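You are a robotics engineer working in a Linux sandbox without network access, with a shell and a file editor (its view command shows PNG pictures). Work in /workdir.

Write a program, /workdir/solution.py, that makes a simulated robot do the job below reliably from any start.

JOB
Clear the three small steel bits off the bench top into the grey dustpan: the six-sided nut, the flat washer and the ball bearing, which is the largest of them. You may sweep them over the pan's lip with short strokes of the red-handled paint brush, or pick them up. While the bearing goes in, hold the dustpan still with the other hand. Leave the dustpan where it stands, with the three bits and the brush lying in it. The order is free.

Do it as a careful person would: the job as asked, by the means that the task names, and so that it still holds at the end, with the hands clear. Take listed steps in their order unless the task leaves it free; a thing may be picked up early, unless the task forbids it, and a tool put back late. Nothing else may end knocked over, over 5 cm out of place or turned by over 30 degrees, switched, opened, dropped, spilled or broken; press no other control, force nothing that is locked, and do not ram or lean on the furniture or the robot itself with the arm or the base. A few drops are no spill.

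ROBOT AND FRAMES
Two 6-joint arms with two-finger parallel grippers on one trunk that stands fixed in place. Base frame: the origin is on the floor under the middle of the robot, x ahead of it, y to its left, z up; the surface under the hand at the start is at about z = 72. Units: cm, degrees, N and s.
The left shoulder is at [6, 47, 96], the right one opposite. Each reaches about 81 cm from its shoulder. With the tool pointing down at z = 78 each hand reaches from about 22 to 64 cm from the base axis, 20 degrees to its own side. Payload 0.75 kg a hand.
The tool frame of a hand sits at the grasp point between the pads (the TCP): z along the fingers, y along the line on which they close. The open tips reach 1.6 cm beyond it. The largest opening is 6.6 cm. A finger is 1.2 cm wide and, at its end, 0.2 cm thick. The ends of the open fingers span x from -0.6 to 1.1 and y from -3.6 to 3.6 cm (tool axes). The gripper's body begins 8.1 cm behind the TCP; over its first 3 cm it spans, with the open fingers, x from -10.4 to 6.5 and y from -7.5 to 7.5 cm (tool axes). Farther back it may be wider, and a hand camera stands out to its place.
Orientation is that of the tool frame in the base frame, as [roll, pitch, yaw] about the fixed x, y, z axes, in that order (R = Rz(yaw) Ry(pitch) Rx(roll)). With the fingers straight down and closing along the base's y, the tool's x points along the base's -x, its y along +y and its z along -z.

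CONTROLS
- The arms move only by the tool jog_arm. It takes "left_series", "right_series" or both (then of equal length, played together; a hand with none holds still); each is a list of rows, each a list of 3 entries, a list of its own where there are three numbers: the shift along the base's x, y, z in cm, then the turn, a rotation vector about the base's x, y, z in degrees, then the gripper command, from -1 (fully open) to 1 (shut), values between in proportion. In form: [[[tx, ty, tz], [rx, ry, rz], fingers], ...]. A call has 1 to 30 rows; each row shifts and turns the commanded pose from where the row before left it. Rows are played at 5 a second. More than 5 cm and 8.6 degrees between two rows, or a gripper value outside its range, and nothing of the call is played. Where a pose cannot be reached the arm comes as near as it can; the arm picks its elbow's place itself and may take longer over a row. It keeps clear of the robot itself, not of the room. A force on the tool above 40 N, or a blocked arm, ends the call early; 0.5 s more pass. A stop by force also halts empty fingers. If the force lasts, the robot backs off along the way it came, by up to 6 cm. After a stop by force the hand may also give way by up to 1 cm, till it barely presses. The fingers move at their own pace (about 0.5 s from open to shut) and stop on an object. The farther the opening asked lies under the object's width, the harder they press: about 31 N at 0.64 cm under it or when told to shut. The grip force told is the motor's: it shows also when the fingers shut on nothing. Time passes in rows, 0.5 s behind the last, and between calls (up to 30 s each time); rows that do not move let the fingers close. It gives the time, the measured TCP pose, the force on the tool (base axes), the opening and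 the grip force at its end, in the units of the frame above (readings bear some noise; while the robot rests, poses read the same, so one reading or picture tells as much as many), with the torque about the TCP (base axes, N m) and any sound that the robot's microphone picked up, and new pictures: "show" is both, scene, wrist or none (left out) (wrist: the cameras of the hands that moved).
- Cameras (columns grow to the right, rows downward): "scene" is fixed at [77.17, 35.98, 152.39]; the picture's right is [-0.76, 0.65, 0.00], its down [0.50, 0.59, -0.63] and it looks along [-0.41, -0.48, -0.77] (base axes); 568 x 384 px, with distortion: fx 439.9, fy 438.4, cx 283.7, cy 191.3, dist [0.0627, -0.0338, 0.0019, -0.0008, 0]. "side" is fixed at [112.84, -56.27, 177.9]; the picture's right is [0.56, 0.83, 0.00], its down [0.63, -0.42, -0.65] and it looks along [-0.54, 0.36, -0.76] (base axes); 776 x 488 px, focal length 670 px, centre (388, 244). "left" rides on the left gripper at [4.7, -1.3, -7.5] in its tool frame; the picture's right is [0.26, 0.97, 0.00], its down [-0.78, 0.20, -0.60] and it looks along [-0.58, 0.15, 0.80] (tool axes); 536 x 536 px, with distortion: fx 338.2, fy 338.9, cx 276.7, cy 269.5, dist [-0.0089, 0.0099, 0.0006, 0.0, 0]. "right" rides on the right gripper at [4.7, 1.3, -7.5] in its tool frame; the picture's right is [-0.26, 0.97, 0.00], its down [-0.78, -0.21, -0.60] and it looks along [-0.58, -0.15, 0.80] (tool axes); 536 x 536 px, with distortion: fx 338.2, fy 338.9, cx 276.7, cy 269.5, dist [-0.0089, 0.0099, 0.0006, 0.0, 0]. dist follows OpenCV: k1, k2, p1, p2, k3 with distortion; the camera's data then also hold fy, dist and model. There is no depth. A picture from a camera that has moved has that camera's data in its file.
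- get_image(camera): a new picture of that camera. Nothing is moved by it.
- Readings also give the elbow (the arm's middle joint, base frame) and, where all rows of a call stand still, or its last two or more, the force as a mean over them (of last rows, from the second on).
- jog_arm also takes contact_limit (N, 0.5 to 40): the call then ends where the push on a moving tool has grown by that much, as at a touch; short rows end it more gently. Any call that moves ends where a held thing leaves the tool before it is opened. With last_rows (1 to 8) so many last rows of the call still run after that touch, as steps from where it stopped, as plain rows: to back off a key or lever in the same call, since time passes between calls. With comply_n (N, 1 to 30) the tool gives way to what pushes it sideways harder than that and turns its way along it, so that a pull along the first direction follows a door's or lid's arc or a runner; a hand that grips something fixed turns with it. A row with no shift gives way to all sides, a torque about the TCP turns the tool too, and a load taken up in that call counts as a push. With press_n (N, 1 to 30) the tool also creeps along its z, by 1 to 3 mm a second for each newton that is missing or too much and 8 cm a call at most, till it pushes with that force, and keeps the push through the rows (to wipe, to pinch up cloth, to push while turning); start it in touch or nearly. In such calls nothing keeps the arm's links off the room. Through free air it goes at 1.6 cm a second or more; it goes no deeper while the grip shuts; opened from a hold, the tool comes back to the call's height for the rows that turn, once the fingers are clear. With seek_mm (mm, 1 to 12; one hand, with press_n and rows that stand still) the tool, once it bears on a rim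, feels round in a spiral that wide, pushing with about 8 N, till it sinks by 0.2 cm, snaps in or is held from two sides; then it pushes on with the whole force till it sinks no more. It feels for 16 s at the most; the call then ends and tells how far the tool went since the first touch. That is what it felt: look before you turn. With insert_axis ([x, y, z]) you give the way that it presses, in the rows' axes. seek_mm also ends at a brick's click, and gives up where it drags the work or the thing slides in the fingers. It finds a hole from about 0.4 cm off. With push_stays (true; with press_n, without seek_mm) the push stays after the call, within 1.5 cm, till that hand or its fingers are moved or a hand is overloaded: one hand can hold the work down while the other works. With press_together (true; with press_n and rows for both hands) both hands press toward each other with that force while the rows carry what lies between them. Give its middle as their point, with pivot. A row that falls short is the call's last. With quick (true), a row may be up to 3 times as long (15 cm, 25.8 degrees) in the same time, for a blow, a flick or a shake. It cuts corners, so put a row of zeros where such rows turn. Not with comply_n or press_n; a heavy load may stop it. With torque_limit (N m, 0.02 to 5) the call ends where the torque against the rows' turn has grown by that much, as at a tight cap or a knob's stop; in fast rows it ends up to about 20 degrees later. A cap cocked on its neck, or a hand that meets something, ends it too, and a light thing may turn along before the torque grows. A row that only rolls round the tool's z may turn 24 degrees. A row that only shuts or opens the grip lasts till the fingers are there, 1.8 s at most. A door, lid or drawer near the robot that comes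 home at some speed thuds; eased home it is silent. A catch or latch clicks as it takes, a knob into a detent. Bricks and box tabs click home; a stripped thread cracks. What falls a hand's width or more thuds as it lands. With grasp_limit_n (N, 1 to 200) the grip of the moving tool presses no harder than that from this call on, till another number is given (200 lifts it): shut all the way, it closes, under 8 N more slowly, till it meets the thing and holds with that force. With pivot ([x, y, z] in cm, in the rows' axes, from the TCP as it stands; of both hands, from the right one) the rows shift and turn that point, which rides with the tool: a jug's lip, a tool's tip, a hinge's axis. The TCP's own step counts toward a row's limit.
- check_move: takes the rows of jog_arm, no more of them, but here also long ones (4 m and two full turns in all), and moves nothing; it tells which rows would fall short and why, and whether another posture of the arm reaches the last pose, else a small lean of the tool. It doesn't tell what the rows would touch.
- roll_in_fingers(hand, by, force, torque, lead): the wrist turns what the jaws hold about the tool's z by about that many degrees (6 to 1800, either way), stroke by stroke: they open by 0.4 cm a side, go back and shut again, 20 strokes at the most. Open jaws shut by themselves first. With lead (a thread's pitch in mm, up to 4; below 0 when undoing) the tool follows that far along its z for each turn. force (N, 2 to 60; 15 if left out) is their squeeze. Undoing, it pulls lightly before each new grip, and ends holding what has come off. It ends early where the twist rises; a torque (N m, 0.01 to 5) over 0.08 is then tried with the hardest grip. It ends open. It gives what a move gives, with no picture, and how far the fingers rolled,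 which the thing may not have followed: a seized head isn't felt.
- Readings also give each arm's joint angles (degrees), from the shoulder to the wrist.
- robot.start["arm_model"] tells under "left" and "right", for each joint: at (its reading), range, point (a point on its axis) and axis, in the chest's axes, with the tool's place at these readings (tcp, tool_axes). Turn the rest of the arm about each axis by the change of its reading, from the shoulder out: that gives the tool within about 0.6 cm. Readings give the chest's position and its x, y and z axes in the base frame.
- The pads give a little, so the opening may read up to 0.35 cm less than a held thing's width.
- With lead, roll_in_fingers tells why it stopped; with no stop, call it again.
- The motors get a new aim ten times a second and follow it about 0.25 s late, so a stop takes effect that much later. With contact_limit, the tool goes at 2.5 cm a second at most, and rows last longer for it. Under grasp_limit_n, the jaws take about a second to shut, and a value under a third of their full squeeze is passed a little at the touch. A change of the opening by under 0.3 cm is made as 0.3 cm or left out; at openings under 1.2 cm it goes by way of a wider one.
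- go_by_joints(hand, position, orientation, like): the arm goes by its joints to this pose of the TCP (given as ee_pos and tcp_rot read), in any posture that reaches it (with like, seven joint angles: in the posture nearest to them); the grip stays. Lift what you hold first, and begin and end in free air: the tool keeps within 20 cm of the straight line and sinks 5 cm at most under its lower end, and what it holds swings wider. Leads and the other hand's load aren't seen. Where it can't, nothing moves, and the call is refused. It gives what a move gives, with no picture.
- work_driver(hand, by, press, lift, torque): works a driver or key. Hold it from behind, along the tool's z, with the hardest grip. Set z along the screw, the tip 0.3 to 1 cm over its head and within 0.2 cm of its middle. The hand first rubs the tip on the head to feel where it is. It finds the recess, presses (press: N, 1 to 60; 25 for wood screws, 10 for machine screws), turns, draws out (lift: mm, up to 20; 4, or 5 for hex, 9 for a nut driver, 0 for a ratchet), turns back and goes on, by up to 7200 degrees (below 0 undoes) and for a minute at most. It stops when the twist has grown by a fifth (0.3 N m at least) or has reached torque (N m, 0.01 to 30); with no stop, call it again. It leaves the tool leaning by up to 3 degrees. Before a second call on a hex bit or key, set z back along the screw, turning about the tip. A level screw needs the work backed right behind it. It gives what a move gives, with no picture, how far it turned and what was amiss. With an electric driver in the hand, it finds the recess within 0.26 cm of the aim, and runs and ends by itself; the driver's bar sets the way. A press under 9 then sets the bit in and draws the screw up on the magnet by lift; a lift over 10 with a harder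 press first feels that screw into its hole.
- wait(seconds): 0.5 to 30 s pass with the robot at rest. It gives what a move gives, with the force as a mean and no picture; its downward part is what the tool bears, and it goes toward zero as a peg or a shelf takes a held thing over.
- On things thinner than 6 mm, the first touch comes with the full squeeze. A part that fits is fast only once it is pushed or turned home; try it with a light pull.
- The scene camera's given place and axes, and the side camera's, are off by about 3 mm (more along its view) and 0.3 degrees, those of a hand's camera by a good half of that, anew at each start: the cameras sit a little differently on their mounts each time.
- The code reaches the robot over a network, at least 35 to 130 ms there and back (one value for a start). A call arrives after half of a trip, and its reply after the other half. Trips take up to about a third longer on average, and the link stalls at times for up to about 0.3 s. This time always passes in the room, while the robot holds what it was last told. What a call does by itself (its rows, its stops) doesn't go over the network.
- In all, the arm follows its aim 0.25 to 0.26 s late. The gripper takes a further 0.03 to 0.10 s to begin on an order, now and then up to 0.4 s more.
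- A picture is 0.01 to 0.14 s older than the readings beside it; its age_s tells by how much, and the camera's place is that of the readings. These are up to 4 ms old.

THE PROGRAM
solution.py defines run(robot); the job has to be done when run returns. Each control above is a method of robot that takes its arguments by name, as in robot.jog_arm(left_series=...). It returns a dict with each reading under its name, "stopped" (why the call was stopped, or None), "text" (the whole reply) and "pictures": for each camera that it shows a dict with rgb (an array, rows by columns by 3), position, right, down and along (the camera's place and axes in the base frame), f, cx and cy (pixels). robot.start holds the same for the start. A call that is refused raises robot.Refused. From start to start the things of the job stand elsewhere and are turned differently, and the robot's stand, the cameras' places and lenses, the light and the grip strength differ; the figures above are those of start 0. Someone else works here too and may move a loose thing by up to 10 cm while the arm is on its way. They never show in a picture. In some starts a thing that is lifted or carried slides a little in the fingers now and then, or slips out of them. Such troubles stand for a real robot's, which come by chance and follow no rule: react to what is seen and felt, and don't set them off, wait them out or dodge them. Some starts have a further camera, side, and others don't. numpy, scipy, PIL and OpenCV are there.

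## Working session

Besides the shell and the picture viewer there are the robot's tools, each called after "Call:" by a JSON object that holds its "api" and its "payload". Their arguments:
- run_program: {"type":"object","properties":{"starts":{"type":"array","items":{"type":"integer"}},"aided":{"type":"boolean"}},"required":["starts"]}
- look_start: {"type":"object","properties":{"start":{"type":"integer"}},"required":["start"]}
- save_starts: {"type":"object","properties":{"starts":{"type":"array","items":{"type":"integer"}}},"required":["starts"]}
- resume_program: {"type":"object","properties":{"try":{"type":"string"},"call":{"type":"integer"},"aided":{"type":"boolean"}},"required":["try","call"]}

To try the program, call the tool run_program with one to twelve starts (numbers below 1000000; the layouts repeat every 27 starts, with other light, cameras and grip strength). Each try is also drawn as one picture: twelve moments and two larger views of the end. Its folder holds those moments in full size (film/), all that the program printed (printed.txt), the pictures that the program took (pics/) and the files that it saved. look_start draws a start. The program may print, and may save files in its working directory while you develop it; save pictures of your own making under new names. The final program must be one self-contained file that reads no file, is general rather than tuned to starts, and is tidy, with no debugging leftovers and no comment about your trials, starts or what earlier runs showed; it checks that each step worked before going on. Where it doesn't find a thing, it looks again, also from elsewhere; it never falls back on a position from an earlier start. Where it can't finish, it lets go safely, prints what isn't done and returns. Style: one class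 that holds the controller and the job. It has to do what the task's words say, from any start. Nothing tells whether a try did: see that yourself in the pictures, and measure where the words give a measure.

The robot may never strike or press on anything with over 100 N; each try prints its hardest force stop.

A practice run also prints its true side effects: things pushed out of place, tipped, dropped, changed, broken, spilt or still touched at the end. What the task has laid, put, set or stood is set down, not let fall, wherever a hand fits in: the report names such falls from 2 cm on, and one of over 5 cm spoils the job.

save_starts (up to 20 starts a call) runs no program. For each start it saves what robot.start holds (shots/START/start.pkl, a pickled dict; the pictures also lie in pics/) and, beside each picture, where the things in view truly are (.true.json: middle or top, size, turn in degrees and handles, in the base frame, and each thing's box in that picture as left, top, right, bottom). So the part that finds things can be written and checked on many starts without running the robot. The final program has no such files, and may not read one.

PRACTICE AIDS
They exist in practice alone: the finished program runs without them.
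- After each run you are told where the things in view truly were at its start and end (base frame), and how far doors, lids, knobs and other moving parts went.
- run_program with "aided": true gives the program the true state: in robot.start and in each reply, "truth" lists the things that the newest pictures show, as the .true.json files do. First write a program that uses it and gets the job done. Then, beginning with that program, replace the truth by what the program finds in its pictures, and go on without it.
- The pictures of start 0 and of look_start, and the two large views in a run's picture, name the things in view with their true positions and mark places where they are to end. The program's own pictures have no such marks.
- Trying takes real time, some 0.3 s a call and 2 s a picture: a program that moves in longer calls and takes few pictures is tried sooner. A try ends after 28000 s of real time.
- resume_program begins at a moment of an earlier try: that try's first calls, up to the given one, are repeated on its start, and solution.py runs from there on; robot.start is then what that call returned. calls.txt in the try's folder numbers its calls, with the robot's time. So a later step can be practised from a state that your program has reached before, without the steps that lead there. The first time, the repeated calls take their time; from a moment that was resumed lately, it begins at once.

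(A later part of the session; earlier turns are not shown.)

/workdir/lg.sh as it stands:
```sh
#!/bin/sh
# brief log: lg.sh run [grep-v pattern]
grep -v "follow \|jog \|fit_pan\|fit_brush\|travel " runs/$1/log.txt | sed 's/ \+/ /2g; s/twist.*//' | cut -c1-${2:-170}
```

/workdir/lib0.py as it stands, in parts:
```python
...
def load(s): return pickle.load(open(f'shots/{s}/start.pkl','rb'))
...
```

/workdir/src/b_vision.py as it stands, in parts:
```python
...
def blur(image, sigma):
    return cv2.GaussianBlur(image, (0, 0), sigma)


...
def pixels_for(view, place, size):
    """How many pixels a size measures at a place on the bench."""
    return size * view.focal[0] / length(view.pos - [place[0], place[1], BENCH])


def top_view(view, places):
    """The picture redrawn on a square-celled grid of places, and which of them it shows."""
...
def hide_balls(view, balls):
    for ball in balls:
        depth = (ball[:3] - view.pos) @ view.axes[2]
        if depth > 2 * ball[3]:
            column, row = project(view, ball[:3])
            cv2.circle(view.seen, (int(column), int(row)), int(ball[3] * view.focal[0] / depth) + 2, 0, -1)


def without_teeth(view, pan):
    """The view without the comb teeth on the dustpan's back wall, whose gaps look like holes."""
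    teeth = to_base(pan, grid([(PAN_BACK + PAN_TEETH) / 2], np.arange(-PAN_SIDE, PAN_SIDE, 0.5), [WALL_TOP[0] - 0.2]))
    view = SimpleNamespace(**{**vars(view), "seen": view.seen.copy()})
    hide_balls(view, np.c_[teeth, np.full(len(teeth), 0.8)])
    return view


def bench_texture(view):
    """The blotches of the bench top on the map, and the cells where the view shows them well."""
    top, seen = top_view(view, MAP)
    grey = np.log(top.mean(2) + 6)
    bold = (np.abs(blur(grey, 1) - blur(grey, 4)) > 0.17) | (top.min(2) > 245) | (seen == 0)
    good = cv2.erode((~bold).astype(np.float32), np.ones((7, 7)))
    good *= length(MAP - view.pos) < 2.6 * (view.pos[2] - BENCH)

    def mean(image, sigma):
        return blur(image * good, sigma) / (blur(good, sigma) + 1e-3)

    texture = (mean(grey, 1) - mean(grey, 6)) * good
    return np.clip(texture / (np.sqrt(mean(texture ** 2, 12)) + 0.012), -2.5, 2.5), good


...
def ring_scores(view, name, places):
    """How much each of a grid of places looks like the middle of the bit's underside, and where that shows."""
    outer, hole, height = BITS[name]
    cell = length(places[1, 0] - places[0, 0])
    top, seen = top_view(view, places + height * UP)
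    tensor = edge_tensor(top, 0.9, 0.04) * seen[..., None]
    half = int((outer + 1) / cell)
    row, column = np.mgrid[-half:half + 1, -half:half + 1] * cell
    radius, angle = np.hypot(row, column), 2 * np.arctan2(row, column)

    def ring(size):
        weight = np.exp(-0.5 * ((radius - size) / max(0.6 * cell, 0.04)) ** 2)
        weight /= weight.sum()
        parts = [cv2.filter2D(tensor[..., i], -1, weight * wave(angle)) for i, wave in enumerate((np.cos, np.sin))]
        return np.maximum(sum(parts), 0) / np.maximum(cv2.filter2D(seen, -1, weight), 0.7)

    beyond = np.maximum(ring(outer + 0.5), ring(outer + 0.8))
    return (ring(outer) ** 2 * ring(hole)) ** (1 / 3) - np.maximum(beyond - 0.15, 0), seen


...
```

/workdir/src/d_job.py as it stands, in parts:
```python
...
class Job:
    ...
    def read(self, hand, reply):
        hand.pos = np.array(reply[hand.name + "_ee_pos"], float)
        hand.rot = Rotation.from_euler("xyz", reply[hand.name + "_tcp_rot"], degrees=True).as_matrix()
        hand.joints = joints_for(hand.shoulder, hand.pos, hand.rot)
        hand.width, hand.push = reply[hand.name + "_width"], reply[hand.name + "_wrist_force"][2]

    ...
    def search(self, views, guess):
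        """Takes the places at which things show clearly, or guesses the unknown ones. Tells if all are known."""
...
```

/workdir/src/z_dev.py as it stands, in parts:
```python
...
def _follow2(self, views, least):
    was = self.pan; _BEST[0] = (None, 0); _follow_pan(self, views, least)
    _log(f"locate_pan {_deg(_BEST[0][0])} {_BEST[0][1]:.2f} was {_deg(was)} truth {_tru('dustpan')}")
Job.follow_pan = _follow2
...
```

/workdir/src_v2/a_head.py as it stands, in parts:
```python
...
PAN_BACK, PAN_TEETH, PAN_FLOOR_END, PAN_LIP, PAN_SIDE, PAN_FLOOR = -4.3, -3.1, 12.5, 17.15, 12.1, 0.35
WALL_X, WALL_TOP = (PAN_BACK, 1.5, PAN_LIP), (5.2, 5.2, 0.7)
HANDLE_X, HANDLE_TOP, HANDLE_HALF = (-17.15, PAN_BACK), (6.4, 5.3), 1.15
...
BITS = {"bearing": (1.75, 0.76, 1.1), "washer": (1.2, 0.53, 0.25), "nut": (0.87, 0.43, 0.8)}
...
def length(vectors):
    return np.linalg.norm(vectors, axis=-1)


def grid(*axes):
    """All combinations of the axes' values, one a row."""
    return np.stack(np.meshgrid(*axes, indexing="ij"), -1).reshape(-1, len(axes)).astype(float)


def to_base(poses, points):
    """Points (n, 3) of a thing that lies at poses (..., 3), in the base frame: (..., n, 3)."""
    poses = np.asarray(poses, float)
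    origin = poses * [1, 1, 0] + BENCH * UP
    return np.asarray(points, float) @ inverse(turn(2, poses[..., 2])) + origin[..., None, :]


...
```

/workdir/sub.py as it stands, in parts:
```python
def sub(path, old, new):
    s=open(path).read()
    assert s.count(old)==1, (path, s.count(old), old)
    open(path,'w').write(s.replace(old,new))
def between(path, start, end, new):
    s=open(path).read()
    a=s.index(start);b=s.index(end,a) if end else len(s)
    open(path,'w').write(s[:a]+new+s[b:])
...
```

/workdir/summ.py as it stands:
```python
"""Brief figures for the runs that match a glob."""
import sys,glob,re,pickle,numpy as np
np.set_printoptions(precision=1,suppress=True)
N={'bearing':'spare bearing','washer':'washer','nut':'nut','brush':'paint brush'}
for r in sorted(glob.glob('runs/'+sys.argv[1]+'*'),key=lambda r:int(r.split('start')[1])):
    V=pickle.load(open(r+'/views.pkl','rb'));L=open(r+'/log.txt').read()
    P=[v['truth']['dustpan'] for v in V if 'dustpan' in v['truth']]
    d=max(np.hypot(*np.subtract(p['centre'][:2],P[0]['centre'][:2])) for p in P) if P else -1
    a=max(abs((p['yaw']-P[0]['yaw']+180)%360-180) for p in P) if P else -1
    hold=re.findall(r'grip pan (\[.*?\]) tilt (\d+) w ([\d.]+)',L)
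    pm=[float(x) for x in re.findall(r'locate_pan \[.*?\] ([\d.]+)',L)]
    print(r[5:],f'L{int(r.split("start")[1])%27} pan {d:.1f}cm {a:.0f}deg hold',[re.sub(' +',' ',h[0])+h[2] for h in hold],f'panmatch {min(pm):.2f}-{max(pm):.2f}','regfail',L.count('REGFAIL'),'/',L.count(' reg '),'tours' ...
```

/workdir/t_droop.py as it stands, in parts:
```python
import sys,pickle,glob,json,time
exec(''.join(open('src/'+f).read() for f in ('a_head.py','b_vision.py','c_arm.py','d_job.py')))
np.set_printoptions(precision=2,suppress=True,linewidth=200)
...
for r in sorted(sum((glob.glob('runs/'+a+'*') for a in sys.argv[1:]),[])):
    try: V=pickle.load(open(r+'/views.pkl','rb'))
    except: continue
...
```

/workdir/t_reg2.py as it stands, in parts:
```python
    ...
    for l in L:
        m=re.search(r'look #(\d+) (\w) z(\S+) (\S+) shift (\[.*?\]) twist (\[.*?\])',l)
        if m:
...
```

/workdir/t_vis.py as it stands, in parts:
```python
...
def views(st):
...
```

Call:
{"api": "run_program", "payload": {"starts": [142,144,149,151,152,155,157,160], "aided": true}}

```text
start 142: the program ran to its end; ended at 247 s after 194 calls; force stops 0; side effects: none; picture: runs/015_start142/film.png
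truly, at the start (base frame, cm): nut middle [52.4, 19.2, 72.4], turned -26.0 degrees; dustpan middle [42.3, -3.9, 75.2], turned 19.0 degrees; washer middle [53.1, 23.2, 72.1], turned 16.0 degrees; spare bearing middle [33.5, 31.3, 72.5], turned -64.0 degrees; paint brush middle [53.3, -29.4, 72.8], turned -16.0 degrees; parts drawer middle [46.0, -28.7, 58.6], slid to 0.0 (shut 0.0, open 32.0)
truly, at the end (base frame, cm): nut middle [43.8, -0.6, 72.8], turned 56.0 degrees; dustpan middle [42.4, -3.7, 75.2], turned 18.0 degrees; washer middle [41.4, 0.4, 72.5], turned -15.0 degrees; spare bearing middle [42.4, 4.9, 72.9], turned -97.0 degrees; paint brush middle [47.8, -2.9, 73.2], turned 78.0 degrees; burnt copper hank middle [54.0, -44.7, 72.9], turned -55.0 degrees; burnt copper hank middle [55.1, -50.4, 72.9], turned -160.0 degrees; copper scrap tray middle [57.0, -49.0, 73.7], turned -88.0 degrees; burnt copper hank middle [59.4, -46.8, 72.9], turned -102.0 degrees; burnt copper hank middle [59.1, -54.0, 72.9], turned -32.0 degrees
truly, parts that move: parts drawer slides from 0 (shut) to 320 (open) mm: 0 at the start, 0 to 0 on the way, 0 at the end; tape drawer slides from 0 (shut) to 320 (open) mm: 0 at the start, 0 to 0 on the way, 0 at the end; tool drawer slides from 0 (shut) to 320 (open) mm: 0 at the start, 0 to 0 on the way, 0 at the end; kitchen scale tare button slides from 0 (shut) to 2 (open) mm: -0 at the start, -0 to -0 on the way, -0 at the end; pliers handle turns from 0 (shut) to 32 (open) degrees: -0 at the start, -0 to -0 on the way, -0 at the end
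The bits and the brush lie in the dustpan.
calls 194 pictures 49 t 246.6

start 144: the program ran to its end; ended at 219 s after 178 calls; force stops 0; side effects: none; picture: runs/015_start144/film.png
truly, at the start (base frame, cm): nut middle [35.4, 24.5, 72.4], turned 58.0 degrees; dustpan middle [45.9, -0.3, 75.2], turned 172.0 degrees; washer middle [45.5, 27.5, 72.1], turned -135.0 degrees; spare bearing middle [38.3, 34.7, 72.5], turned 134.0 degrees; paint brush middle [53.2, -28.7, 72.8], turned 10.0 degrees
truly, at the end (base frame, cm): nut middle [35.4, -1.3, 72.8], turned -124.0 degrees; dustpan middle [45.9, -0.1, 75.2], turned 172.0 degrees; washer middle [37.1, 3.2, 72.5], turned -140.0 degrees; spare bearing middle [38.9, 9.1, 73.0], turned 46.0 degrees; paint brush middle [39.7, -0.7, 73.2], turned 52.0 degrees; burnt copper hank middle [48.7, -44.7, 72.9], turned -55.0 degrees; burnt copper hank middle [49.8, -50.4, 72.9], turned -160.0 degrees; copper scrap tray middle [51.7, -49.0, 73.7], turned -88.0 degrees; burnt copper hank middle [54.1, -46.8, 72.9], turned -102.0 degrees; burnt copper hank middle [53.8, -54.0, 72.9], turned -32.0 degrees; taped screwdriver middle [70.6, 53.2, 72.9], turned 21.0 degrees; kitchen scale tare button middle [66.6, -55.0, 73.9], slid to -0.0 (shut 0.0, open 0.2)
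truly, parts that move: parts drawer slides from 0 (shut) to 320 (open) mm: 0 at the start, 0 to 0 on the way, 0 at the end; kitchen scale tare button slides from 0 (shut) to 2 (open) mm: -0 at the start, -0 to -0 on the way, -0 at the end; pliers handle turns from 0 (shut) to 32 (open) degrees: -0 at the start, -0 to -0 on the way, -0 at the end
The bits and the brush lie in the dustpan.
calls 178 pictures 49 t 218.6

start 149: the program ran to its end; ended at 231 s after 188 calls; force stops 0; side effects: none; picture: runs/015_start149/film.png
truly, at the start (base frame, cm): nut middle [38.6, 23.9, 72.4], turned -36.0 degrees; dustpan middle [40.3, 2.6, 75.2], turned -173.0 degrees; washer middle [46.2, 25.4, 72.1], turned 11.0 degrees; spare bearing middle [23.4, 22.9, 72.5], turned 34.0 degrees; paint brush middle [43.7, -21.5, 72.8], turned 20.0 degrees; burnt copper hank middle [47.5, -34.9, 72.9], turned -55.0 degrees; taped screwdriver middle [65.6, 53.2, 72.9], turned 21.0 degrees; burnt copper hank middle [52.9, -37.0, 72.9], turned -102.0 degrees; copper scrap tray middle [50.5, -39.2, 73.7], turned -88.0 degrees; burnt copper hank middle [48.6, -40.6, 72.9], turned -160.0 degrees; pliers handle middle [70.6, 47.9, 73.0], turned to -0.0 degrees (shut 0.0, open 32.0); pliers middle [72.5, 46.4, 73.0], turned 38.0 degrees
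truly, at the end (base frame, cm): nut middle [39.9, -1.9, 72.7], turned 146.0 degrees; dustpan middle [40.3, 2.5, 75.2], turned -173.0 degrees; washer middle [30.9, 3.6, 72.5], turned 31.0 degrees; spare bearing middle [31.4, 9.4, 73.0], turned -52.0 degrees; paint brush middle [34.8, 0.9, 73.2], turned 66.0 degrees; burnt copper hank middle [47.5, -34.9, 72.9], turned -55.0 degrees; burnt copper hank middle [48.6, -40.6, 72.9], turned -160.0 degrees; copper scrap tray middle [50.5, -39.2, 73.7], turned -88.0 degrees; burnt copper hank middle [52.9, -37.0, 72.9], turned -102.0 degrees; burnt copper hank middle [52.6, -44.2, 72.9], turned -32.0 degrees; taped screwdriver middle [65.6, 53.2, 72.9], turned 21.0 degrees; kitchen scale tare button middle [65.4, -45.2, 73.9], slid to -0.0 (shut 0.0, open 0.2)
truly, parts that move: pliers handle turns from 0 (shut) to 32 (open) degrees: -0 at the start, -0 to -0 on the way, -0 at the end; kitchen scale tare button slides from 0 (shut) to 2 (open) mm: -0 at the start, -0 to -0 on the way, -0 at the end
The bits and the brush lie in the dustpan.
calls 188 pictures 49 t 230.3

start 151: the program ran to its end; ended at 366 s after 272 calls; force stops 0; side effects: none; picture: runs/015_start151/film.png
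truly, at the start (base frame, cm): nut middle [37.1, 38.1, 72.4], turned -82.0 degrees; dustpan middle [59.9, 11.6, 75.2], turned 172.0 degrees; washer middle [49.1, 47.8, 72.1], turned 173.0 degrees; spare bearing middle [41.9, 40.9, 72.5], turned -16.0 degrees; paint brush middle [49.3, -12.4, 72.8], turned -16.0 degrees
truly, at the end (base frame, cm): nut middle [50.5, 17.6, 72.8], turned -108.0 degrees; dustpan middle [60.1, 12.6, 75.2], turned 171.0 degrees; washer middle [53.9, 6.1, 72.5], turned -92.0 degrees; spare bearing middle [52.4, 22.3, 73.0], turned 68.0 degrees; paint brush middle [53.3, 14.1, 73.3], turned 45.0 degrees; burnt copper hank middle [58.6, -31.6, 72.9], turned -160.0 degrees; burnt copper hank middle [57.5, -25.9, 72.9], turned -55.0 degrees; copper scrap tray middle [60.5, -30.2, 73.7], turned -88.0 degrees; burnt copper hank middle [62.6, -35.2, 72.9], turned -32.0 degrees; burnt copper hank middle [62.9, -28.0, 72.9], turned -102.0 degrees
truly, parts that move: parts drawer slides from 0 (shut) to 320 (open) mm: 0 at the start, 0 to 0 on the way, 0 at the end; tape drawer slides from 0 (shut) to 320 (open) mm: 0 at the start, 0 to 0 on the way, 0 at the end; kitchen scale tare button slides from 0 (shut) to 2 (open) mm: -0 at the start, -0 to -0 on the way, -0 at the end; pliers handle turns from 0 (shut) to 32 (open) degrees: -0 at the start, -0 to -0 on the way, -0 at the end
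The bits and the brush lie in the dustpan.
calls 272 pictures 68 t 365.4

start 152: the program ran to its end; ended at 271 s after 212 calls; force stops 0; side effects: none; picture: runs/015_start152/film.png
truly, at the start (base frame, cm): nut middle [32.1, 25.4, 72.4], turned 89.0 degrees; dustpan middle [45.6, 4.7, 75.2], turned 11.0 degrees; washer middle [54.8, 21.6, 72.1], turned 98.0 degrees; spare bearing middle [37.6, 38.4, 72.5], turned 67.0 degrees; paint brush middle [38.7, -21.9, 72.8], turned -9.0 degrees
truly, at the end (base frame, cm): nut middle [44.0, 10.8, 72.7], turned 130.0 degrees; dustpan middle [45.5, 4.8, 75.2], turned 10.0 degrees; washer middle [45.8, 7.1, 72.5], turned -173.0 degrees; spare bearing middle [47.5, 12.1, 72.9], turned 37.0 degrees; paint brush middle [51.9, 4.4, 73.2], turned 69.0 degrees; burnt copper hank middle [52.5, -37.9, 72.9], turned -55.0 degrees; burnt copper hank middle [53.6, -43.6, 72.9], turned -160.0 degrees; copper scrap tray middle [55.5, -42.2, 73.7], turned -88.0 degrees; burnt copper hank middle [57.9, -40.0, 72.9], turned -102.0 degrees; burnt copper hank middle [57.6, -47.2, 72.9], turned -32.0 degrees; taped screwdriver middle [70.6, 48.2, 72.9], turned 21.0 degrees
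truly, parts that move: parts drawer slides from 0 (shut) to 320 (open) mm: 0 at the start, 0 to 0 on the way, 0 at the end; pliers handle turns from 0 (shut) to 32 (open) degrees: -0 at the start, -0 to -0 on the way, -0 at the end
Setback: the right hand's move ended early (out of reach).
The bits and the brush lie in the dustpan.
calls 212 pictures 50 t 269.7

start 155: the program ran to its end; ended at 229 s after 179 calls; force stops 0; side effects: none; picture: runs/015_start155/film.png
truly, at the start (base frame, cm): nut middle [32.0, 20.9, 72.4], turned 96.0 degrees; dustpan middle [37.0, -6.1, 75.2], turned 90.0 degrees; washer middle [46.3, 29.5, 72.1], turned 153.0 degrees; spare bearing middle [32.3, 30.1, 72.5], turned -8.0 degrees; paint brush middle [38.3, -28.7, 72.8], turned -179.0 degrees; burnt copper hank middle [43.5, -44.7, 72.9], turned -55.0 degrees
truly, at the end (base frame, cm): nut middle [27.7, 0.7, 72.8], turned 157.0 degrees; dustpan middle [37.1, -6.0, 75.2], turned 91.0 degrees; washer middle [37.2, 4.3, 72.6], turned 113.0 degrees; spare bearing middle [31.6, 2.0, 73.0], turned -7.0 degrees; paint brush middle [37.0, -1.4, 73.2], turned 30.0 degrees; burnt copper hank middle [43.5, -44.7, 72.9], turned -55.0 degrees; burnt copper hank middle [44.6, -50.4, 72.9], turned -160.0 degrees; copper scrap tray middle [46.5, -49.0, 73.7], turned -88.0 degrees; burnt copper hank middle [48.9, -46.8, 72.9], turned -102.0 degrees; burnt copper hank middle [48.6, -54.0, 72.9], turned -32.0 degrees; kitchen scale tare button middle [61.4, -55.0, 73.9], slid to -0.0 (shut 0.0, open 0.2); taped screwdriver middle [70.6, 53.2, 72.9], turned 21.0 degrees
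truly, parts that move: kitchen scale tare button slides from 0 (shut) to 2 (open) mm: -0 at the start, -0 to -0 on the way, -0 at the end; pliers handle turns from 0 (shut) to 32 (open) degrees: -0 at the start, -0 to -0 on the way, -0 at the end
The bits and the brush lie in the dustpan.
calls 179 pictures 49 t 228.5

start 157: the program ran to its end; ended at 285 s after 248 calls; force stops 0; side effects: none; picture: runs/015_start157/film.png
truly, at the start (base frame, cm): nut middle [47.3, 25.4, 72.4], turned -142.0 degrees; dustpan middle [44.1, -1.7, 75.2], turned -81.0 degrees; washer middle [46.6, 29.2, 72.1], turned -45.0 degrees; spare bearing middle [37.5, 22.4, 72.5], turned -113.0 degrees; paint brush middle [52.0, -27.5, 72.8], turned 0.0 degrees
truly, at the end (base frame, cm): nut middle [38.2, -2.7, 72.7], turned -24.0 degrees; dustpan middle [44.8, -1.9, 75.2], turned -82.0 degrees; washer middle [43.2, -3.7, 72.5], turned 113.0 degrees; spare bearing middle [38.3, -6.3, 72.9], turned -113.0 degrees; paint brush middle [44.8, -9.0, 73.2], turned 38.0 degrees; burnt copper hank middle [52.5, -46.2, 72.9], turned -55.0 degrees; burnt copper hank middle [53.6, -51.9, 72.9], turned -160.0 degrees; copper scrap tray middle [55.5, -50.5, 73.7], turned -88.0 degrees; burnt copper hank middle [57.9, -48.3, 72.9], turned -102.0 degrees; burnt copper hank middle [57.6, -55.5, 72.9], turned -32.0 degrees; taped screwdriver middle [70.6, 48.2, 72.9], turned 21.0 degrees
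truly, parts that move: pliers handle turns from 0 (shut) to 32 (open) degrees: -0 at the start, -0 to -0 on the way, -0 at the end; tape drawer slides from 0 (shut) to 320 (open) mm: 0 at the start, 0 to 0 on the way, 0 at the end; kitchen scale tare button slides from 0 (shut) to 2 (open) mm: -0 at the start, -0 to -0 on the way, -0 at the end
The bits and the brush lie in the dustpan.
calls 248 pictures 57 t 284.5

start 160: the program ran to its end; ended at 234 s after 182 calls; force stops 0; side effects: none; picture: runs/015_start160/film.png
truly, at the start (base frame, cm): nut middle [52.7, 15.2, 72.4], turned -123.0 degrees; dustpan middle [40.6, -7.2, 75.2], turned 14.0 degrees; washer middle [51.1, 19.8, 72.1], turned 156.0 degrees; spare bearing middle [40.5, 23.0, 72.5], turned -14.0 degrees; paint brush middle [45.4, -31.5, 72.8], turned -172.0 degrees
truly, at the end (base frame, cm): nut middle [42.6, -1.2, 72.8], turned -148.0 degrees; dustpan middle [40.7, -7.0, 75.2], turned 13.0 degrees; washer middle [40.2, -2.2, 72.5], turned 151.0 degrees; spare bearing middle [41.9, 2.9, 72.9], turned -51.0 degrees; paint brush middle [46.0, -6.8, 73.2], turned 72.0 degrees; burnt copper hank middle [52.5, -44.7, 72.9], turned -55.0 degrees; burnt copper hank middle [53.6, -50.4, 72.9], turned -160.0 degrees; copper scrap tray middle [55.5, -49.0, 73.7], turned -88.0 degrees; burnt copper hank middle [57.9, -46.8, 72.9], turned -102.0 degrees; burnt copper hank middle [57.6, -54.0, 72.9], turned -32.0 degrees; taped screwdriver middle [70.6, 48.2, 72.9], turned 21.0 degrees
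truly, parts that move: pliers handle turns from 0 (shut) to 32 (open) degrees: -0 at the start, -0 to -0 on the way, -0 at the end; kitchen scale tare button slides from 0 (shut) to 2 (open) mm: -0 at the start, -0 to -0 on the way, -0 at the end
The bits and the brush lie in the dustpan.
calls 182 pictures 49 t 233.6
```

```bash
cd /workdir; python3 summ.py 015; grep -B8 -A12 "TEXT" runs/015_start152/log.txt | grep -v fit_ | sed 's/ \+/ /g' | cut -c1-190;  grep -h "aim_at miss" runs/01[25]*/log.txt | sed 's/.*\[//; s/\]//' | awk '$3<1 && $3>-1{n++; a+=$1; aa+=$1*$1; c+=$2; cc+=$2*$2; if($1>0.3||$1<-0.3)b++} END{print n, a/n, sqrt(aa/n), c/n, sqrt(cc/n), b}'; grep -c "> touch" runs/01[25]*/log.txt | tr '\n' ' '
```

```text
015_start142 L7 pan 0.2cm 1deg hold ['[-14.89 0. 5.08]2.16'] panmatch 0.47-0.56 regfail 1 / 16 tours 1 touch 0.3
015_start144 L9 pan 0.2cm 0deg hold ['[ 0.61 12.1 4.5 ]0.25'] panmatch 0.47-0.57 regfail 1 / 16 tours 1 touch 0.2
015_start149 L14 pan 0.2cm 0deg hold ['[ 0.61 12.1 4.5 ]0.26'] panmatch 0.47-0.57 regfail 1 / 16 tours 1 touch 0.2
015_start151 L16 pan 1.0cm 2deg hold ['[13.5 12.1 1.79]0.25'] panmatch 0.50-0.59 regfail 1 / 30 tours 2 touch 0.9
015_start152 L17 pan 0.1cm 1deg hold ['[-14.89 0. 5.08]2.16'] panmatch 0.40-0.59 regfail 3 / 15 tours 1 touch 0.8
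015_start155 L20 pan 0.2cm 1deg hold ['[-14.14 0. 5.07]2.15'] panmatch 0.51-0.61 regfail 1 / 16 tours 1 touch 0.2
015_start157 L22 pan 0.7cm 1deg hold ['[-14.89 0. 5.08]2.15'] panmatch 0.48-0.57 regfail 0 / 19 tours 1 touch 0.4
015_start160 L25 pan 0.3cm 1deg hold ['[-14.89 0. 5.08]2.16'] panmatch 0.56-0.62 regfail 2 / 15 tours 1 touch 0.1
 spot brush near [ 38.68 -21.79 -8.57] -> [ 38.98 -21.69 -8.57] truth ([38.7, -21.9, 72.8], -9.0, 0)
 > pick brush [call 70 t=105.4]
 follow r n4 at [ 29.95 -20.32 81.53] miss [-0.41 0.07 0.09] 1.4 sag [-0.19 -1.01 -0.98 5.55 2.66 -5.84] F[-0.4, 1.3, 6.2] w4.55
 TEXT None | time_s: 108.5 / left_ee_pos: [33.08, 38.12, 98.35] / left_tcp_rot: [-178.8, -0.8, -176.0] / left_wrist_force: [9.3, -3.2, -0.4] / left_wrist_torque: [0.07, 0.15, -0.02] / left_w
 ! pick the right hand's move ended early (out of reach)
 ! put_away the right hand's move ended early (out of reach)
 follow r n4 at [ 29.27 -19.71 83.51] miss [ 0.63 0.58 -1.22] 2.9 sag [-0.15 1.42 -0.22 -1.02 -0.68 0.61] F[6.0, 9.9, -9.1] w4.55
 follow r n1 at [ 28.51 -20.21 84.67] miss [-0.13 0.08 -0.06] 0.3 sag [-0.15 1.46 -0.21 -0.77 -0.82 0.34] F[0.6, 0.5, -9.4] w4.55
> put_away brush [call 74 t=111.1]
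 > sight brush [call 74 t=111.1]
 plan brush right cost 19.8 direct True tilt 25 w2.3 yaw -9 goal [ 6. -1.]
 follow r n1 at [ 29.64 -20.3 85.03] miss [-0. -0.02 0.03] 0.2 sag [-0.19 1.47 -0.3 -0.53 -0.82 0.21] F[-0.9, -1.0, -9.2] w4.55
 look #13 r z85.2 reg shift [-0.56 0.58 -0.13] twist [ 2.36 -1.1 -0.08]
66 -0.00530303 0.168905 -0.0168182 0.124627 6
runs/012_start118/log.txt:10 runs/012_start124/log.txt:12 runs/012_start126/log.txt:11 runs/012_start40/log.txt:10 runs/012_start62/log.txt:10 runs/012_start70/log.txt:12 runs/015_start142/log.txt:8 runs/015_start144/log.txt:8 runs/015_start149/log.txt:8 runs/015_start151/log.txt:11 runs/015_start152/log.txt:8 runs/015_start155/log.txt:8 runs/015_start157/log.txt:11 runs/015_start160/log.txt:8 
```

View /workdir/runs/015_start151/film.png

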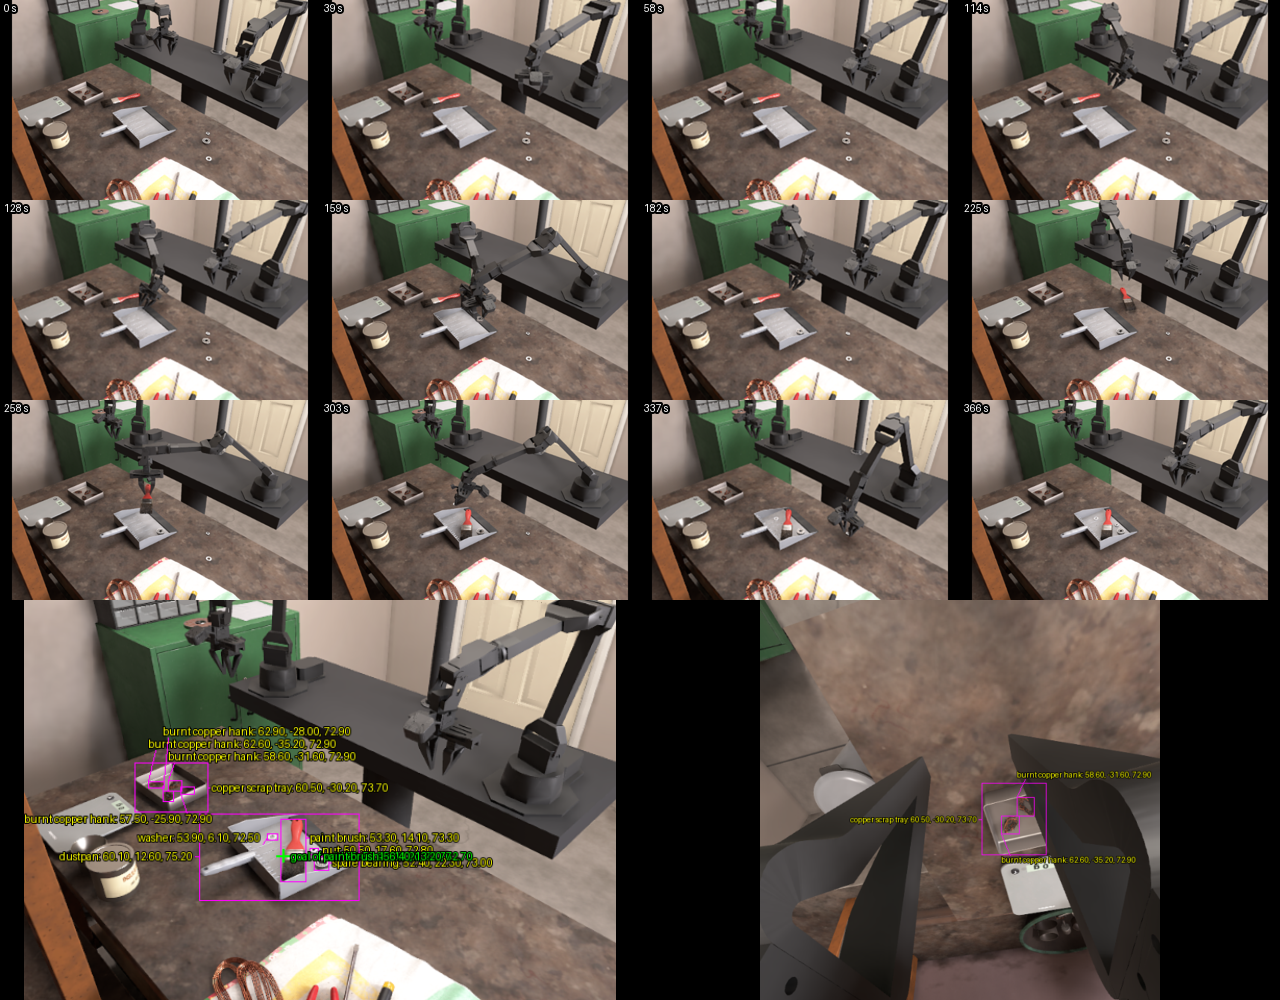

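```bash
cd /workdir && python3 - <<'EOF'
import pickle,numpy as np
np.set_printoptions(precision=1,suppress=True,linewidth=200)
J=pickle.load(open('runs/015_start152/jogs.pkl','rb'))
for j in J:
    if 98<j['t']<135 : print(j['t'],j['hand'],'aim',np.degrees(j['aims'][-1]),'q',np.degrees(j['q']),j['raw'],j['F'])
EOF
sed -n 70,74p runs/015_start152/calls.txt; ./lg.sh 015_start152 150| grep -A12 "put_away brush" | head -30
```

```text
99.1 right aim [  64.2   56.3   48.2   -4.6   73.2 -124.5] q [  64.2   59.1   46.9   -4.9   76.3 -124.5] [64.2, 47.9, 0.0, 58.0, -5.0, 76.4, -124.5] [3.6, 4.9, -8.8]
100.1 right aim [  63.8   54.9   49.    -4.6   73.2 -124.5] q [  64.    58.2   46.7   -4.8   77.  -124.6] [64.0, 47.0, 0.0, 57.9, -4.8, 77.0, -124.7] [3.5, 9.6, -6.8]
103.0 left aim [-17.6  -0.8 106.3  -1.2  74.  -21.5] q [-17.2  -0.3 106.3  -1.5  74.3 -20.7] [17.2, -11.5, 0.0, 117.5, 1.5, 74.4, 20.7] [13.2, -4.7, 3.2]
105.4 right aim [ 65.5  19.2 117.6 -42.6  41.9 -74.9] q [ 65.3  19.7 115.9 -38.9  45.5 -79.2] [65.2, 8.5, 0.0, 127.1, -38.9, 45.5, -79.3] [5.9, 12.2, -5.4]
107.5 right aim [ 62.5  28.8 118.3 -56.9  35.6 -62. ] q [ 62.4  27.1 117.  -51.3  38.3 -68. ] [62.3, 15.9, 0.0, 128.2, -51.3, 38.3, -68.0] [-0.4, 1.3, 6.2]
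110.1 right aim [ 64.9  21.5 118.5 -51.2  40.8 -67.3] q [ 64.7  23.6 117.9 -52.3  40.  -66.6] [64.7, 12.4, 0.0, 129.1, -52.4, 40.0, -66.6] [6.0, 9.9, -9.1]
111.1 right aim [ 64.9  19.1 117.1 -44.6  44.1 -73.8] q [ 64.8  21.2 117.2 -45.5  43.2 -73.3] [64.8, 10.0, 0.0, 128.3, -45.5, 43.2, -73.4] [0.6, 0.5, -9.4]
112.2 right aim [ 61.1  19.1 114.5 -38.1  44.1 -82.7] q [ 61.1  21.2 114.5 -38.8  43.4 -82.3] [61.0, 10.0, 0.0, 125.6, -38.7, 43.5, -82.4] [-0.9, -1.0, -9.2]
114.2 right aim [ 58.3  26.9 114.1 -43.1  38.3 -79. ] q [ 58.2  26.9 114.3 -43.3  38.  -78.9] [58.2, 15.8, 0.0, 125.4, -43.3, 38.0, -79.0] [-6.2, -7.6, 5.0]
116.0 right aim [ 52.4  38.2 110.4 -52.1  30.9 -73.9] q [ 52.6  38.6 110.  -51.9  30.9 -74.2] [52.7, 27.4, 0.0, 121.2, -52.0, 31.0, -74.2] [-7.0, -7.8, 6.4]
117.1 right aim [ 52.3  39.9 111.3 -55.4  29.2 -70.6] q [ 52.6  40.4 110.5 -55.9  29.2 -70. ] [52.5, 29.1, 0.0, 121.7, -55.9, 29.3, -70.2] [-0.5, 3.8, 5.7]
118.3 right aim [ 52.3  41.1 110.5 -56.2  28.7 -69.7] q [ 52.4  41.5 110.3 -56.3  28.7 -69.7] [52.4, 30.2, 0.0, 121.4, -56.3, 28.8, -69.8] [-6.5, -7.7, 6.5]
119.1 right aim [ 52.3  41.4 110.4 -56.7  28.5 -69.2] q [ 52.4  41.8 110.1 -56.3  28.7 -69.7] [52.4, 30.6, 0.0, 121.3, -56.4, 28.6, -69.7] [-6.8, -5.9, 7.0]
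119.9 right aim [ 52.3  41.8 110.4 -57.2  28.4 -68.6] q [ 52.3  42.1 110.1 -57.   28.4 -69.1] [52.4, 30.9, 0.0, 121.2, -56.8, 28.5, -69.2] [-5.2, -6.0, 7.0]
120.7 right aim [ 52.3  42.2 110.3 -57.7  28.2 -68.1] q [ 52.4  42.6 110.  -57.5  28.3 -68.4] [52.4, 31.3, 0.0, 121.2, -57.4, 28.3, -68.5] [-4.7, -6.3, 7.7]
121.4 right aim [ 52.3  42.5 110.3 -58.1  28.  -67.5] q [ 52.3  42.8 110.  -57.9  28.  -68. ] [52.4, 31.6, 0.0, 121.2, -57.8, 28.1, -68.1] [-4.9, -5.2, 6.1]
122.2 right aim [ 52.3  42.9 110.2 -58.6  27.9 -67. ] q [ 52.3  43.  109.9 -58.1  28.  -67.8] [52.3, 31.8, 0.0, 121.1, -58.1, 28.0, -67.8] [-5.9, -6.2, 9.1]
123.0 right aim [ 52.3  43.2 110.2 -59.1  27.7 -66.5] q [ 52.4  43.1 109.8 -58.3  28.  -67.5] [52.4, 31.9, 0.0, 121.1, -58.5, 28.0, -67.3] [-9.3, -8.3, 13.6]
123.8 right aim [ 52.3  42.7 110.2 -58.4  28.  -67.3] q [ 52.3  43.1 109.8 -58.3  28.  -67.5] [52.3, 31.9, 0.0, 121.1, -58.3, 28.0, -67.5] [-6.8, -6.2, 8.0]
124.9 right aim [ 52.3  42.7 110.2 -58.4  28.  -67.3] q [ 52.3  43.1 109.8 -58.1  27.8 -67.7] [52.3, 31.9, 0.0, 121.0, -58.2, 27.9, -67.7] [-3.7, -3.5, 4.5]
128.8 right aim [  52.3   13.1  102.3  -28.6   55.4 -105.4] q [  52.5   15.6  102.4  -28.8   54.6 -105.2] [52.5, 4.4, 0.0, 113.6, -28.9, 54.6, -105.3] [0.9, 1.2, -10.1]
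70 105.5 s get_image
71 107.5 s jog_arm
72 108.5 s jog_arm
73 110.1 s jog_arm
74 111.1 s jog_arm
> put_away brush [call 67 t=100.1]
  > sight brush [call 67 t=100.1]
    plan brush right cost 20.9 direct True tilt 30 w2.3 yaw -9 goal [ 6. -1.]
    look #12 r z85.6 reg shift [-0.6 0.63 -0.17] 
    spot brush near [ 38.68 -21.79 -8.57] -> [ 38.98 -21.69 -8.57] truth ([38.7, -21.9, 72.8], -9.0, 0)
  > pick brush [call 70 t=105.4]
    TEXT None | time_s: 108.5 / left_ee_pos: [33.08, 38.12, 98.35] / left_tcp_rot: [-178.8, -0.8, -176.0] / left_wrist_force: [9.3, -3.2, -0.4] / left
    ! pick the right hand's move ended early (out of reach)
  ! put_away the right hand's move ended early (out of reach)
> put_away brush [call 74 t=111.1]
  > sight brush [call 74 t=111.1]
    plan brush right cost 19.8 direct True tilt 25 w2.3 yaw -9 goal [ 6. -1.]
    look #13 r z85.2 reg shift [-0.56 0.58 -0.13] 
    spot brush near [ 38.98 -21.69 -8.57] -> [ 39.08 -21.74 -8.57] truth ([38.7, -21.9, 72.8], -9.0, 0)
  > pick brush [call 76 t=112.2]
    look #14 r z76.4 - shift [-0.56 0.58 -0.13] 
    spot brush near [ 39.08 -21.74 -8.57] -> [ 39.03 -21.59 -8.11] truth ([38.7, -21.9, 72.8], -9.0, 0)
    aim_at miss [-1.2 0.1 2.45]
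    > touch [call 79 t=116.0]
    touch height 0.06
    look #15 r z73.7 - shift [-0.56 0.58 -0.19] 
    spot brush near [ 39.03 -21.59 -8.11] -> [ 39.03 -21.59 -8.11] truth ([38.7, -21.9, 72.8], -9.0, 0)
```

```bash
cd /workdir && cat > t_margin.py <<'EOF'
"""True and false matches in the searches of runs (aided or not: uses the places known later)."""
import sys,glob,re,pickle,numpy as np
N={'bearing':'spare bearing','washer':'washer','nut':'nut'}
first=[];false=[];br=[]
for pat in sys.argv[1:]:
  for r in sorted(glob.glob('runs/'+pat+'*')):
    try: L=open(r+'/log.txt').read().split('\n')
    except: continue
    k=0
    for i,l in enumerate(L):
        if l.strip().startswith('> search'):
            j=i
            while j<len(L)-1 and not L[j].strip().startswith('search pan'): j+=1
            blk=L[i:j+1]
            b=[x for x in blk if x.strip().startswith('bits')]
            if not b: continue
            fb=[float(re.findall(r'\] ([\d.]+) level',x)[0]) for x in blk if 'fit_brush' in x]
            row={n:[tuple(map(float,re.split('[/=]',f))) for f in re.findall(n+r':(\S*)',b[0])[0].split(',') if f] for n in N}
            if k==0: print(r[5:],'first',{n[:2]:[f[2] for f in row[n][:2]] for n in N},'br',sorted(fb)[::-1][:4])
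            k+=1
    print('      last',{n[:2]:[f for f in row[n][:2] if f[2]>0.4] for n in N},'br',sorted(fb)[::-1][:4])
EOF
python3 t_margin.py 012 015 | tr -d "'" 
```

```text
012_start118 first {be: [0.72, 0.32], wa: [0.71, 0.3], nu: [0.72, 0.63]} br [0.9, 0.68, 0.52, 0.52]
      last {be: [(50.9, 12.0, 0.48)], wa: [(54.3, 12.9, 0.44)], nu: []} br [0.97, 0.72, 0.57, 0.57]
012_start124 first {be: [0.71, 0.35], wa: [0.78, 0.35], nu: [0.75, 0.46]} br [0.92, 0.68, 0.57, 0.56]
      last {be: [], wa: [], nu: [(69.3, 34.2, 0.48), (55.9, 5.9, 0.42)]} br [0.87, 0.78, 0.71, 0.65]
012_start126 first {be: [0.74, 0.33], wa: [0.77, 0.38], nu: [0.76, 0.48]} br [0.89, 0.64, 0.53, 0.52]
      last {be: [(36.5, -6.0, 0.47)], wa: [(42.0, -3.4, 0.46)], nu: []} br [0.87, 0.64, 0.57, 0.55]
012_start40 first {be: [0.78, 0.28], wa: [0.75, 0.34], nu: [0.73, 0.44]} br [0.89, 0.66, 0.5, 0.47]
      last {be: [(54.6, 14.0, 0.43)], wa: [], nu: []} br [0.95, 0.71, 0.57, 0.54]
012_start62 first {be: [0.72, 0.28], wa: [0.75, 0.33], nu: [0.79, 0.44]} br [0.85, 0.66, 0.57, 0.53]
      last {be: [(52.8, 15.2, 0.51)], wa: [(52.8, 7.2, 0.41)], nu: [(54.0, 19.2, 0.44)]} br [0.93, 0.66, 0.66, 0.6]
012_start70 first {be: [0.69, 0.38], wa: [0.79, 0.31], nu: [0.73, 0.54]} br [0.91, 0.69, 0.58, 0.55]
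      last {be: [], wa: [], nu: [(69.3, 34.3, 0.47), (51.9, 5.6, 0.41)]} br [0.94, 0.74, 0.61, 0.57]
015_start142 first {be: [0.65, 0.34], wa: [0.76, 0.28], nu: [0.54, 0.3]} br [0.86, 0.63, 0.5, 0.49]
      last {be: [(42.9, 4.7, 0.69)], wa: [(41.8, 0.3, 0.7)], nu: [(44.3, -0.7, 0.65)]} br [0.78, 0.6, 0.54, 0.53]
015_start144 first {be: [0.65, 0.37], wa: [0.73, 0.34], nu: [0.71, 0.34]} br [0.93, 0.67, 0.54, 0.52]
      last {be: [(38.3, 9.3, 0.42)], wa: [], nu: []} br [0.76, 0.63, 0.55, 0.5]
015_start149 first {be: [0.63, 0.27], wa: [0.73, 0.32], nu: [0.65, 0.34]} br [0.92, 0.66, 0.54, 0.52]
      last {be: [(31.6, 9.1, 0.68)], wa: [(31.0, 3.4, 0.49)], nu: [(40.1, -2.1, 0.58)]} br [0.85, 0.7, 0.67, 0.65]
015_start151 first {be: [0.67, 0.26], wa: [0.7, 0.29], nu: [0.72, 0.3]} br [0.69, 0.54, 0.54, 0.51]
      last {be: [(52.0, 21.9, 0.6)], wa: [(53.5, 5.7, 0.6)], nu: [(50.1, 17.2, 0.55)]} br [0.78, 0.65, 0.55, 0.49]
015_start152 first {be: [0.66, 0.3], wa: [0.8, 0.31], nu: [0.63, 0.38]} br [0.93, 0.66, 0.55, 0.54]
      last {be: [(47.9, 12.0, 0.65)], wa: [(46.2, 7.0, 0.74)], nu: [(44.5, 10.6, 0.71)]} br [0.84, 0.61, 0.56, 0.55]
015_start155 first {be: [0.7, 0.33], wa: [0.69, 0.27], nu: [0.65, 0.36]} br [0.92, 0.65, 0.53, 0.5]
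      last {be: [(31.2, 1.9, 0.59)], wa: [(36.8, 4.2, 0.57)], nu: [(27.3, 0.6, 0.61)]} br [0.86, 0.65, 0.63, 0.6]
015_start157 first {be: [0.74, 0.34], wa: [0.75, 0.32], nu: [0.68, 0.4]} br [0.9, 0.64, 0.54, 0.53]
      last {be: [(39.0, -6.2, 0.62)], wa: [(43.8, -3.5, 0.68)], nu: [(38.9, -2.5, 0.46)]} br [0.81, 0.64, 0.53, 0.53]
015_start160 first {be: [0.77, 0.32], wa: [0.84, 0.3], nu: [0.8, 0.34]} br [0.81, 0.62, 0.56, 0.51]
      last {be: [(41.8, 2.4, 0.73)], wa: [(40.0, -2.7, 0.74)], nu: [(42.4, -1.7, 0.65)]} br [0.81, 0.77, 0.73, 0.62]
```

```bash
cd /workdir && cat > t_false.py <<'EOF'
"""False bit candidates in the logs of aided runs, with crops."""
import sys,glob,re,pickle,numpy as np,cv2
exec(''.join(open('src/'+f).read() for f in ('a_head.py','b_vision.py','c_arm.py')))
N={'bearing':'spare bearing','washer':'washer','nut':'nut'}
tiles=[]
for pat in sys.argv[2:]:
  for r in sorted(glob.glob('runs/'+pat+'*')):
    try: L=open(r+'/log.txt').read().split('\n');V=pickle.load(open(r+'/views.pkl','rb'))
    except: continue
    true=np.array([v['truth'][t]['centre'][:2] for v in V for t in N.values() if t in v['truth']])
    k=0;done=[]
    for i,l in enumerate(L):
        m=re.search(r'look #(\d+)',l)
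        if m:k=int(m.group(1))
        if l.strip().startswith('bits'):
            far='search' in L[i-1]+L[i-2]+L[i-3]+L[i+1] or 'locate_pan' in L[i-1] and 'spot' not in L[i+1]
            for n in N:
                for f in re.findall(n+r':(\S*)',l)[0].split(','):
                    if not f: continue
                    x,y,s=map(float,re.split('[/=]',f))
                    if s>float(sys.argv[1]) and length(true-[x,y]).min()>2 and all(np.hypot(x-a,y-b)>2 for a,b in done):
                        done.append((x,y))
                        best=None
                        for v in V[max(0,k-(6 if far else 0)):k+1]:
                            w=SimpleNamespace(**{**v,'rgb':v['rgb'].astype(np.float32),'seen':v['seen'].astype(np.float32)})
                            top,seen=top_view(w,grid(x+np.arange(-4,4,.06),y+np.arange(-4,4,.06),[72.5]).reshape(134,134,3))
                            q=seen[50:84,50:84].mean()*pixels_for(w,(x,y),1)
                            if best is None or q>best[0]:best=(q,top)
                        t=np.clip(best[1],0,255).astype(np.uint8)[...,::-1].copy()
                        cv2.putText(t,f"{r.split('start')[1]} {n[:2]} {s} {'F' if far else 'c'}",(2,12),0,0.4,(0,255,255),1)
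                        cv2.putText(t,f"{x:.0f},{y:.0f}",(2,128),0,0.4,(0,255,255),1)
                        tiles.append(t)
print(len(tiles))
while len(tiles)%8: tiles.append(np.zeros_like(tiles[0]))
cv2.imwrite('v/false.png',np.vstack([np.hstack(tiles[i:i+8]) for i in range(0,len(tiles),8)]))
EOF
python3 t_false.py 0.41 009 010 011 012 015
```

```text
31
```

View /workdir/v/false.png

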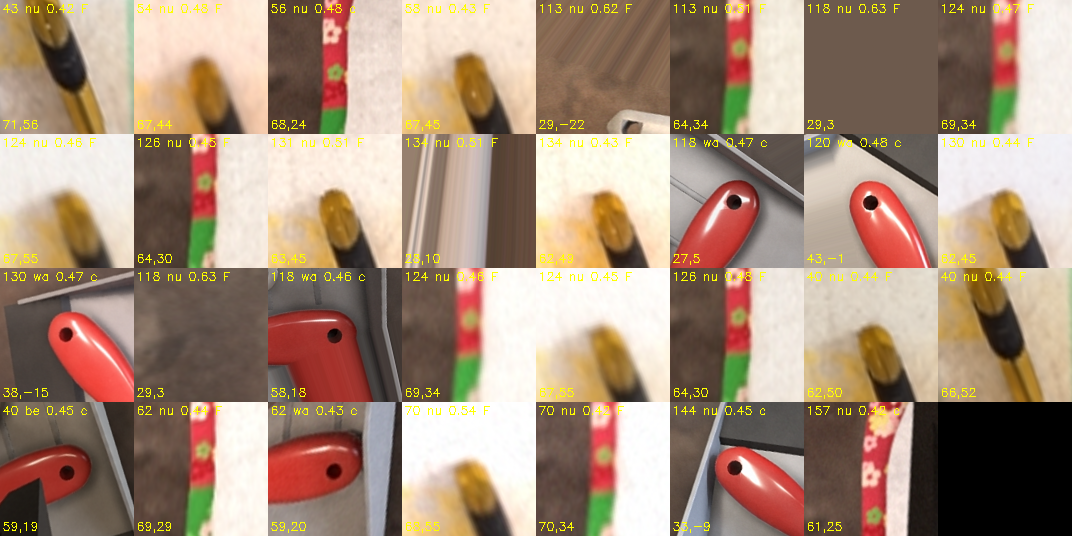

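```bash
cd /workdir && cat > /tmp/e3.py <<'EOF'
from sub import *
sub(B,'''    beyond = np.maximum(ring(outer + 0.5), ring(outer + 0.8))
    return (ring(outer) ** 2 * ring(hole)) ** (1 / 3) - np.maximum(beyond - 0.15, 0), seen
''','''    # Round a bit there are no further rings, and steel has little colour.
    beyond = np.maximum(ring(outer + 0.5), ring(outer + 0.8))
    colour = blur(np.log((top.max(2) + 25) / (top.min(2) + 25)), 0.6 * outer / cell)
    return (ring(outer) ** 2 * ring(hole)) ** (1 / 3) - np.maximum(beyond - 0.15, 0) - np.maximum(colour - 0.35, 0), seen
''')
between(B,'def without_teeth(','def bench_texture(','''def without_holes(view, pan):
    """The view without the parts of the dustpan that look like holes: the comb on its back wall and its handle's end."""
    teeth = grid([(PAN_BACK + PAN_TEETH) / 2], np.arange(-PAN_SIDE, PAN_SIDE, 0.5), [WALL_TOP[0] - 0.2], [0.8])
    balls = np.vstack([teeth, (HANDLE_X[0] + 1.3, 0, HANDLE_TOP[0] - 0.3, 1.7)])
    view = SimpleNamespace(**{**vars(view), "seen": view.seen.copy()})
    hide_balls(view, np.c_[to_base(pan, balls[:, :3]), balls[:, 3]])
    return view


''')
s=open(D).read();open(D,'w').write(s.replace('without_teeth','without_holes'))
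EOF
PYTHONPATH=. python3 /tmp/e3.py; cat > t_x.py <<'EOF'
import sys,glob,re,pickle,numpy as np,cv2
exec(''.join(open('src/'+f).read() for f in ('a_head.py','b_vision.py','c_arm.py')))
np.set_printoptions(precision=2,suppress=True,linewidth=200)
N={'bearing':'spare bearing','washer':'washer','nut':'nut'}
def col(w,x,y,n):
    outer,_,h=BITS[n]
    top,seen=top_view(w,grid(x+np.arange(-4,4,.06),y+np.arange(-4,4,.06),[72+h]).reshape(134,134,3))
    if seen[50:84,50:84].mean()<0.9: return None
    return blur(np.log((top.max(2)+25)/(top.min(2)+25)),0.6*outer/.06)[67,67]
T={n:[] for n in N};F={}
for r in sorted(glob.glob('runs/01[0125]*')):
    try: V=pickle.load(open(r+'/views.pkl','rb'))
    except: continue
    L=open(r+'/log.txt').read().split('\n');k=0
    for i,l in enumerate(L):
        m=re.search(r'look #(\d+)',l)
        if m:k=int(m.group(1))
        m=re.search(r'spot (bearing|washer|nut) near .*-> \[\s*(\S+)\s+(\S+)',l)
        if m:
            v=V[k];w=SimpleNamespace(**{**v,'rgb':v['rgb'].astype(np.float32),'seen':v['seen'].astype(np.float32)})
            c=col(w,float(m.group(2)),float(m.group(3)),m.group(1))
            if c is not None:T[m.group(1)].append(c)
        if l.strip().startswith('bits'):
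            for f in re.findall(r'nut:(\S*)',l)[0].split(','):
                if f:
                    x,y,s=map(float,re.split('[/=]',f))
                    if x>60 and y>20 and s>0.4:
                        for v in V[max(0,k-5):k+1]:
                            w=SimpleNamespace(**{**v,'rgb':v['rgb'].astype(np.float32),'seen':v['seen'].astype(np.float32)})
                            c=col(w,x,y,'nut')
                            if c is not None:F.setdefault('hem' if y<38 else 'driver',[]).append(c)
for n,v in {**T,**F}.items(): print(n,len(v),np.percentile(v,[0,10,50,90,99,100]))
EOF
python3 t_x.py
```

```text
bearing 125 [0.05 0.11 0.17 0.23 0.29 0.3 ]
washer 111 [0.02 0.09 0.16 0.22 0.31 0.32]
nut 102 [0.02 0.07 0.13 0.21 0.26 0.27]
hem 21 [0.04 0.1  0.81 0.88 0.89 0.89]
driver 24 [0.23 0.69 0.94 1.09 1.18 1.19]
```

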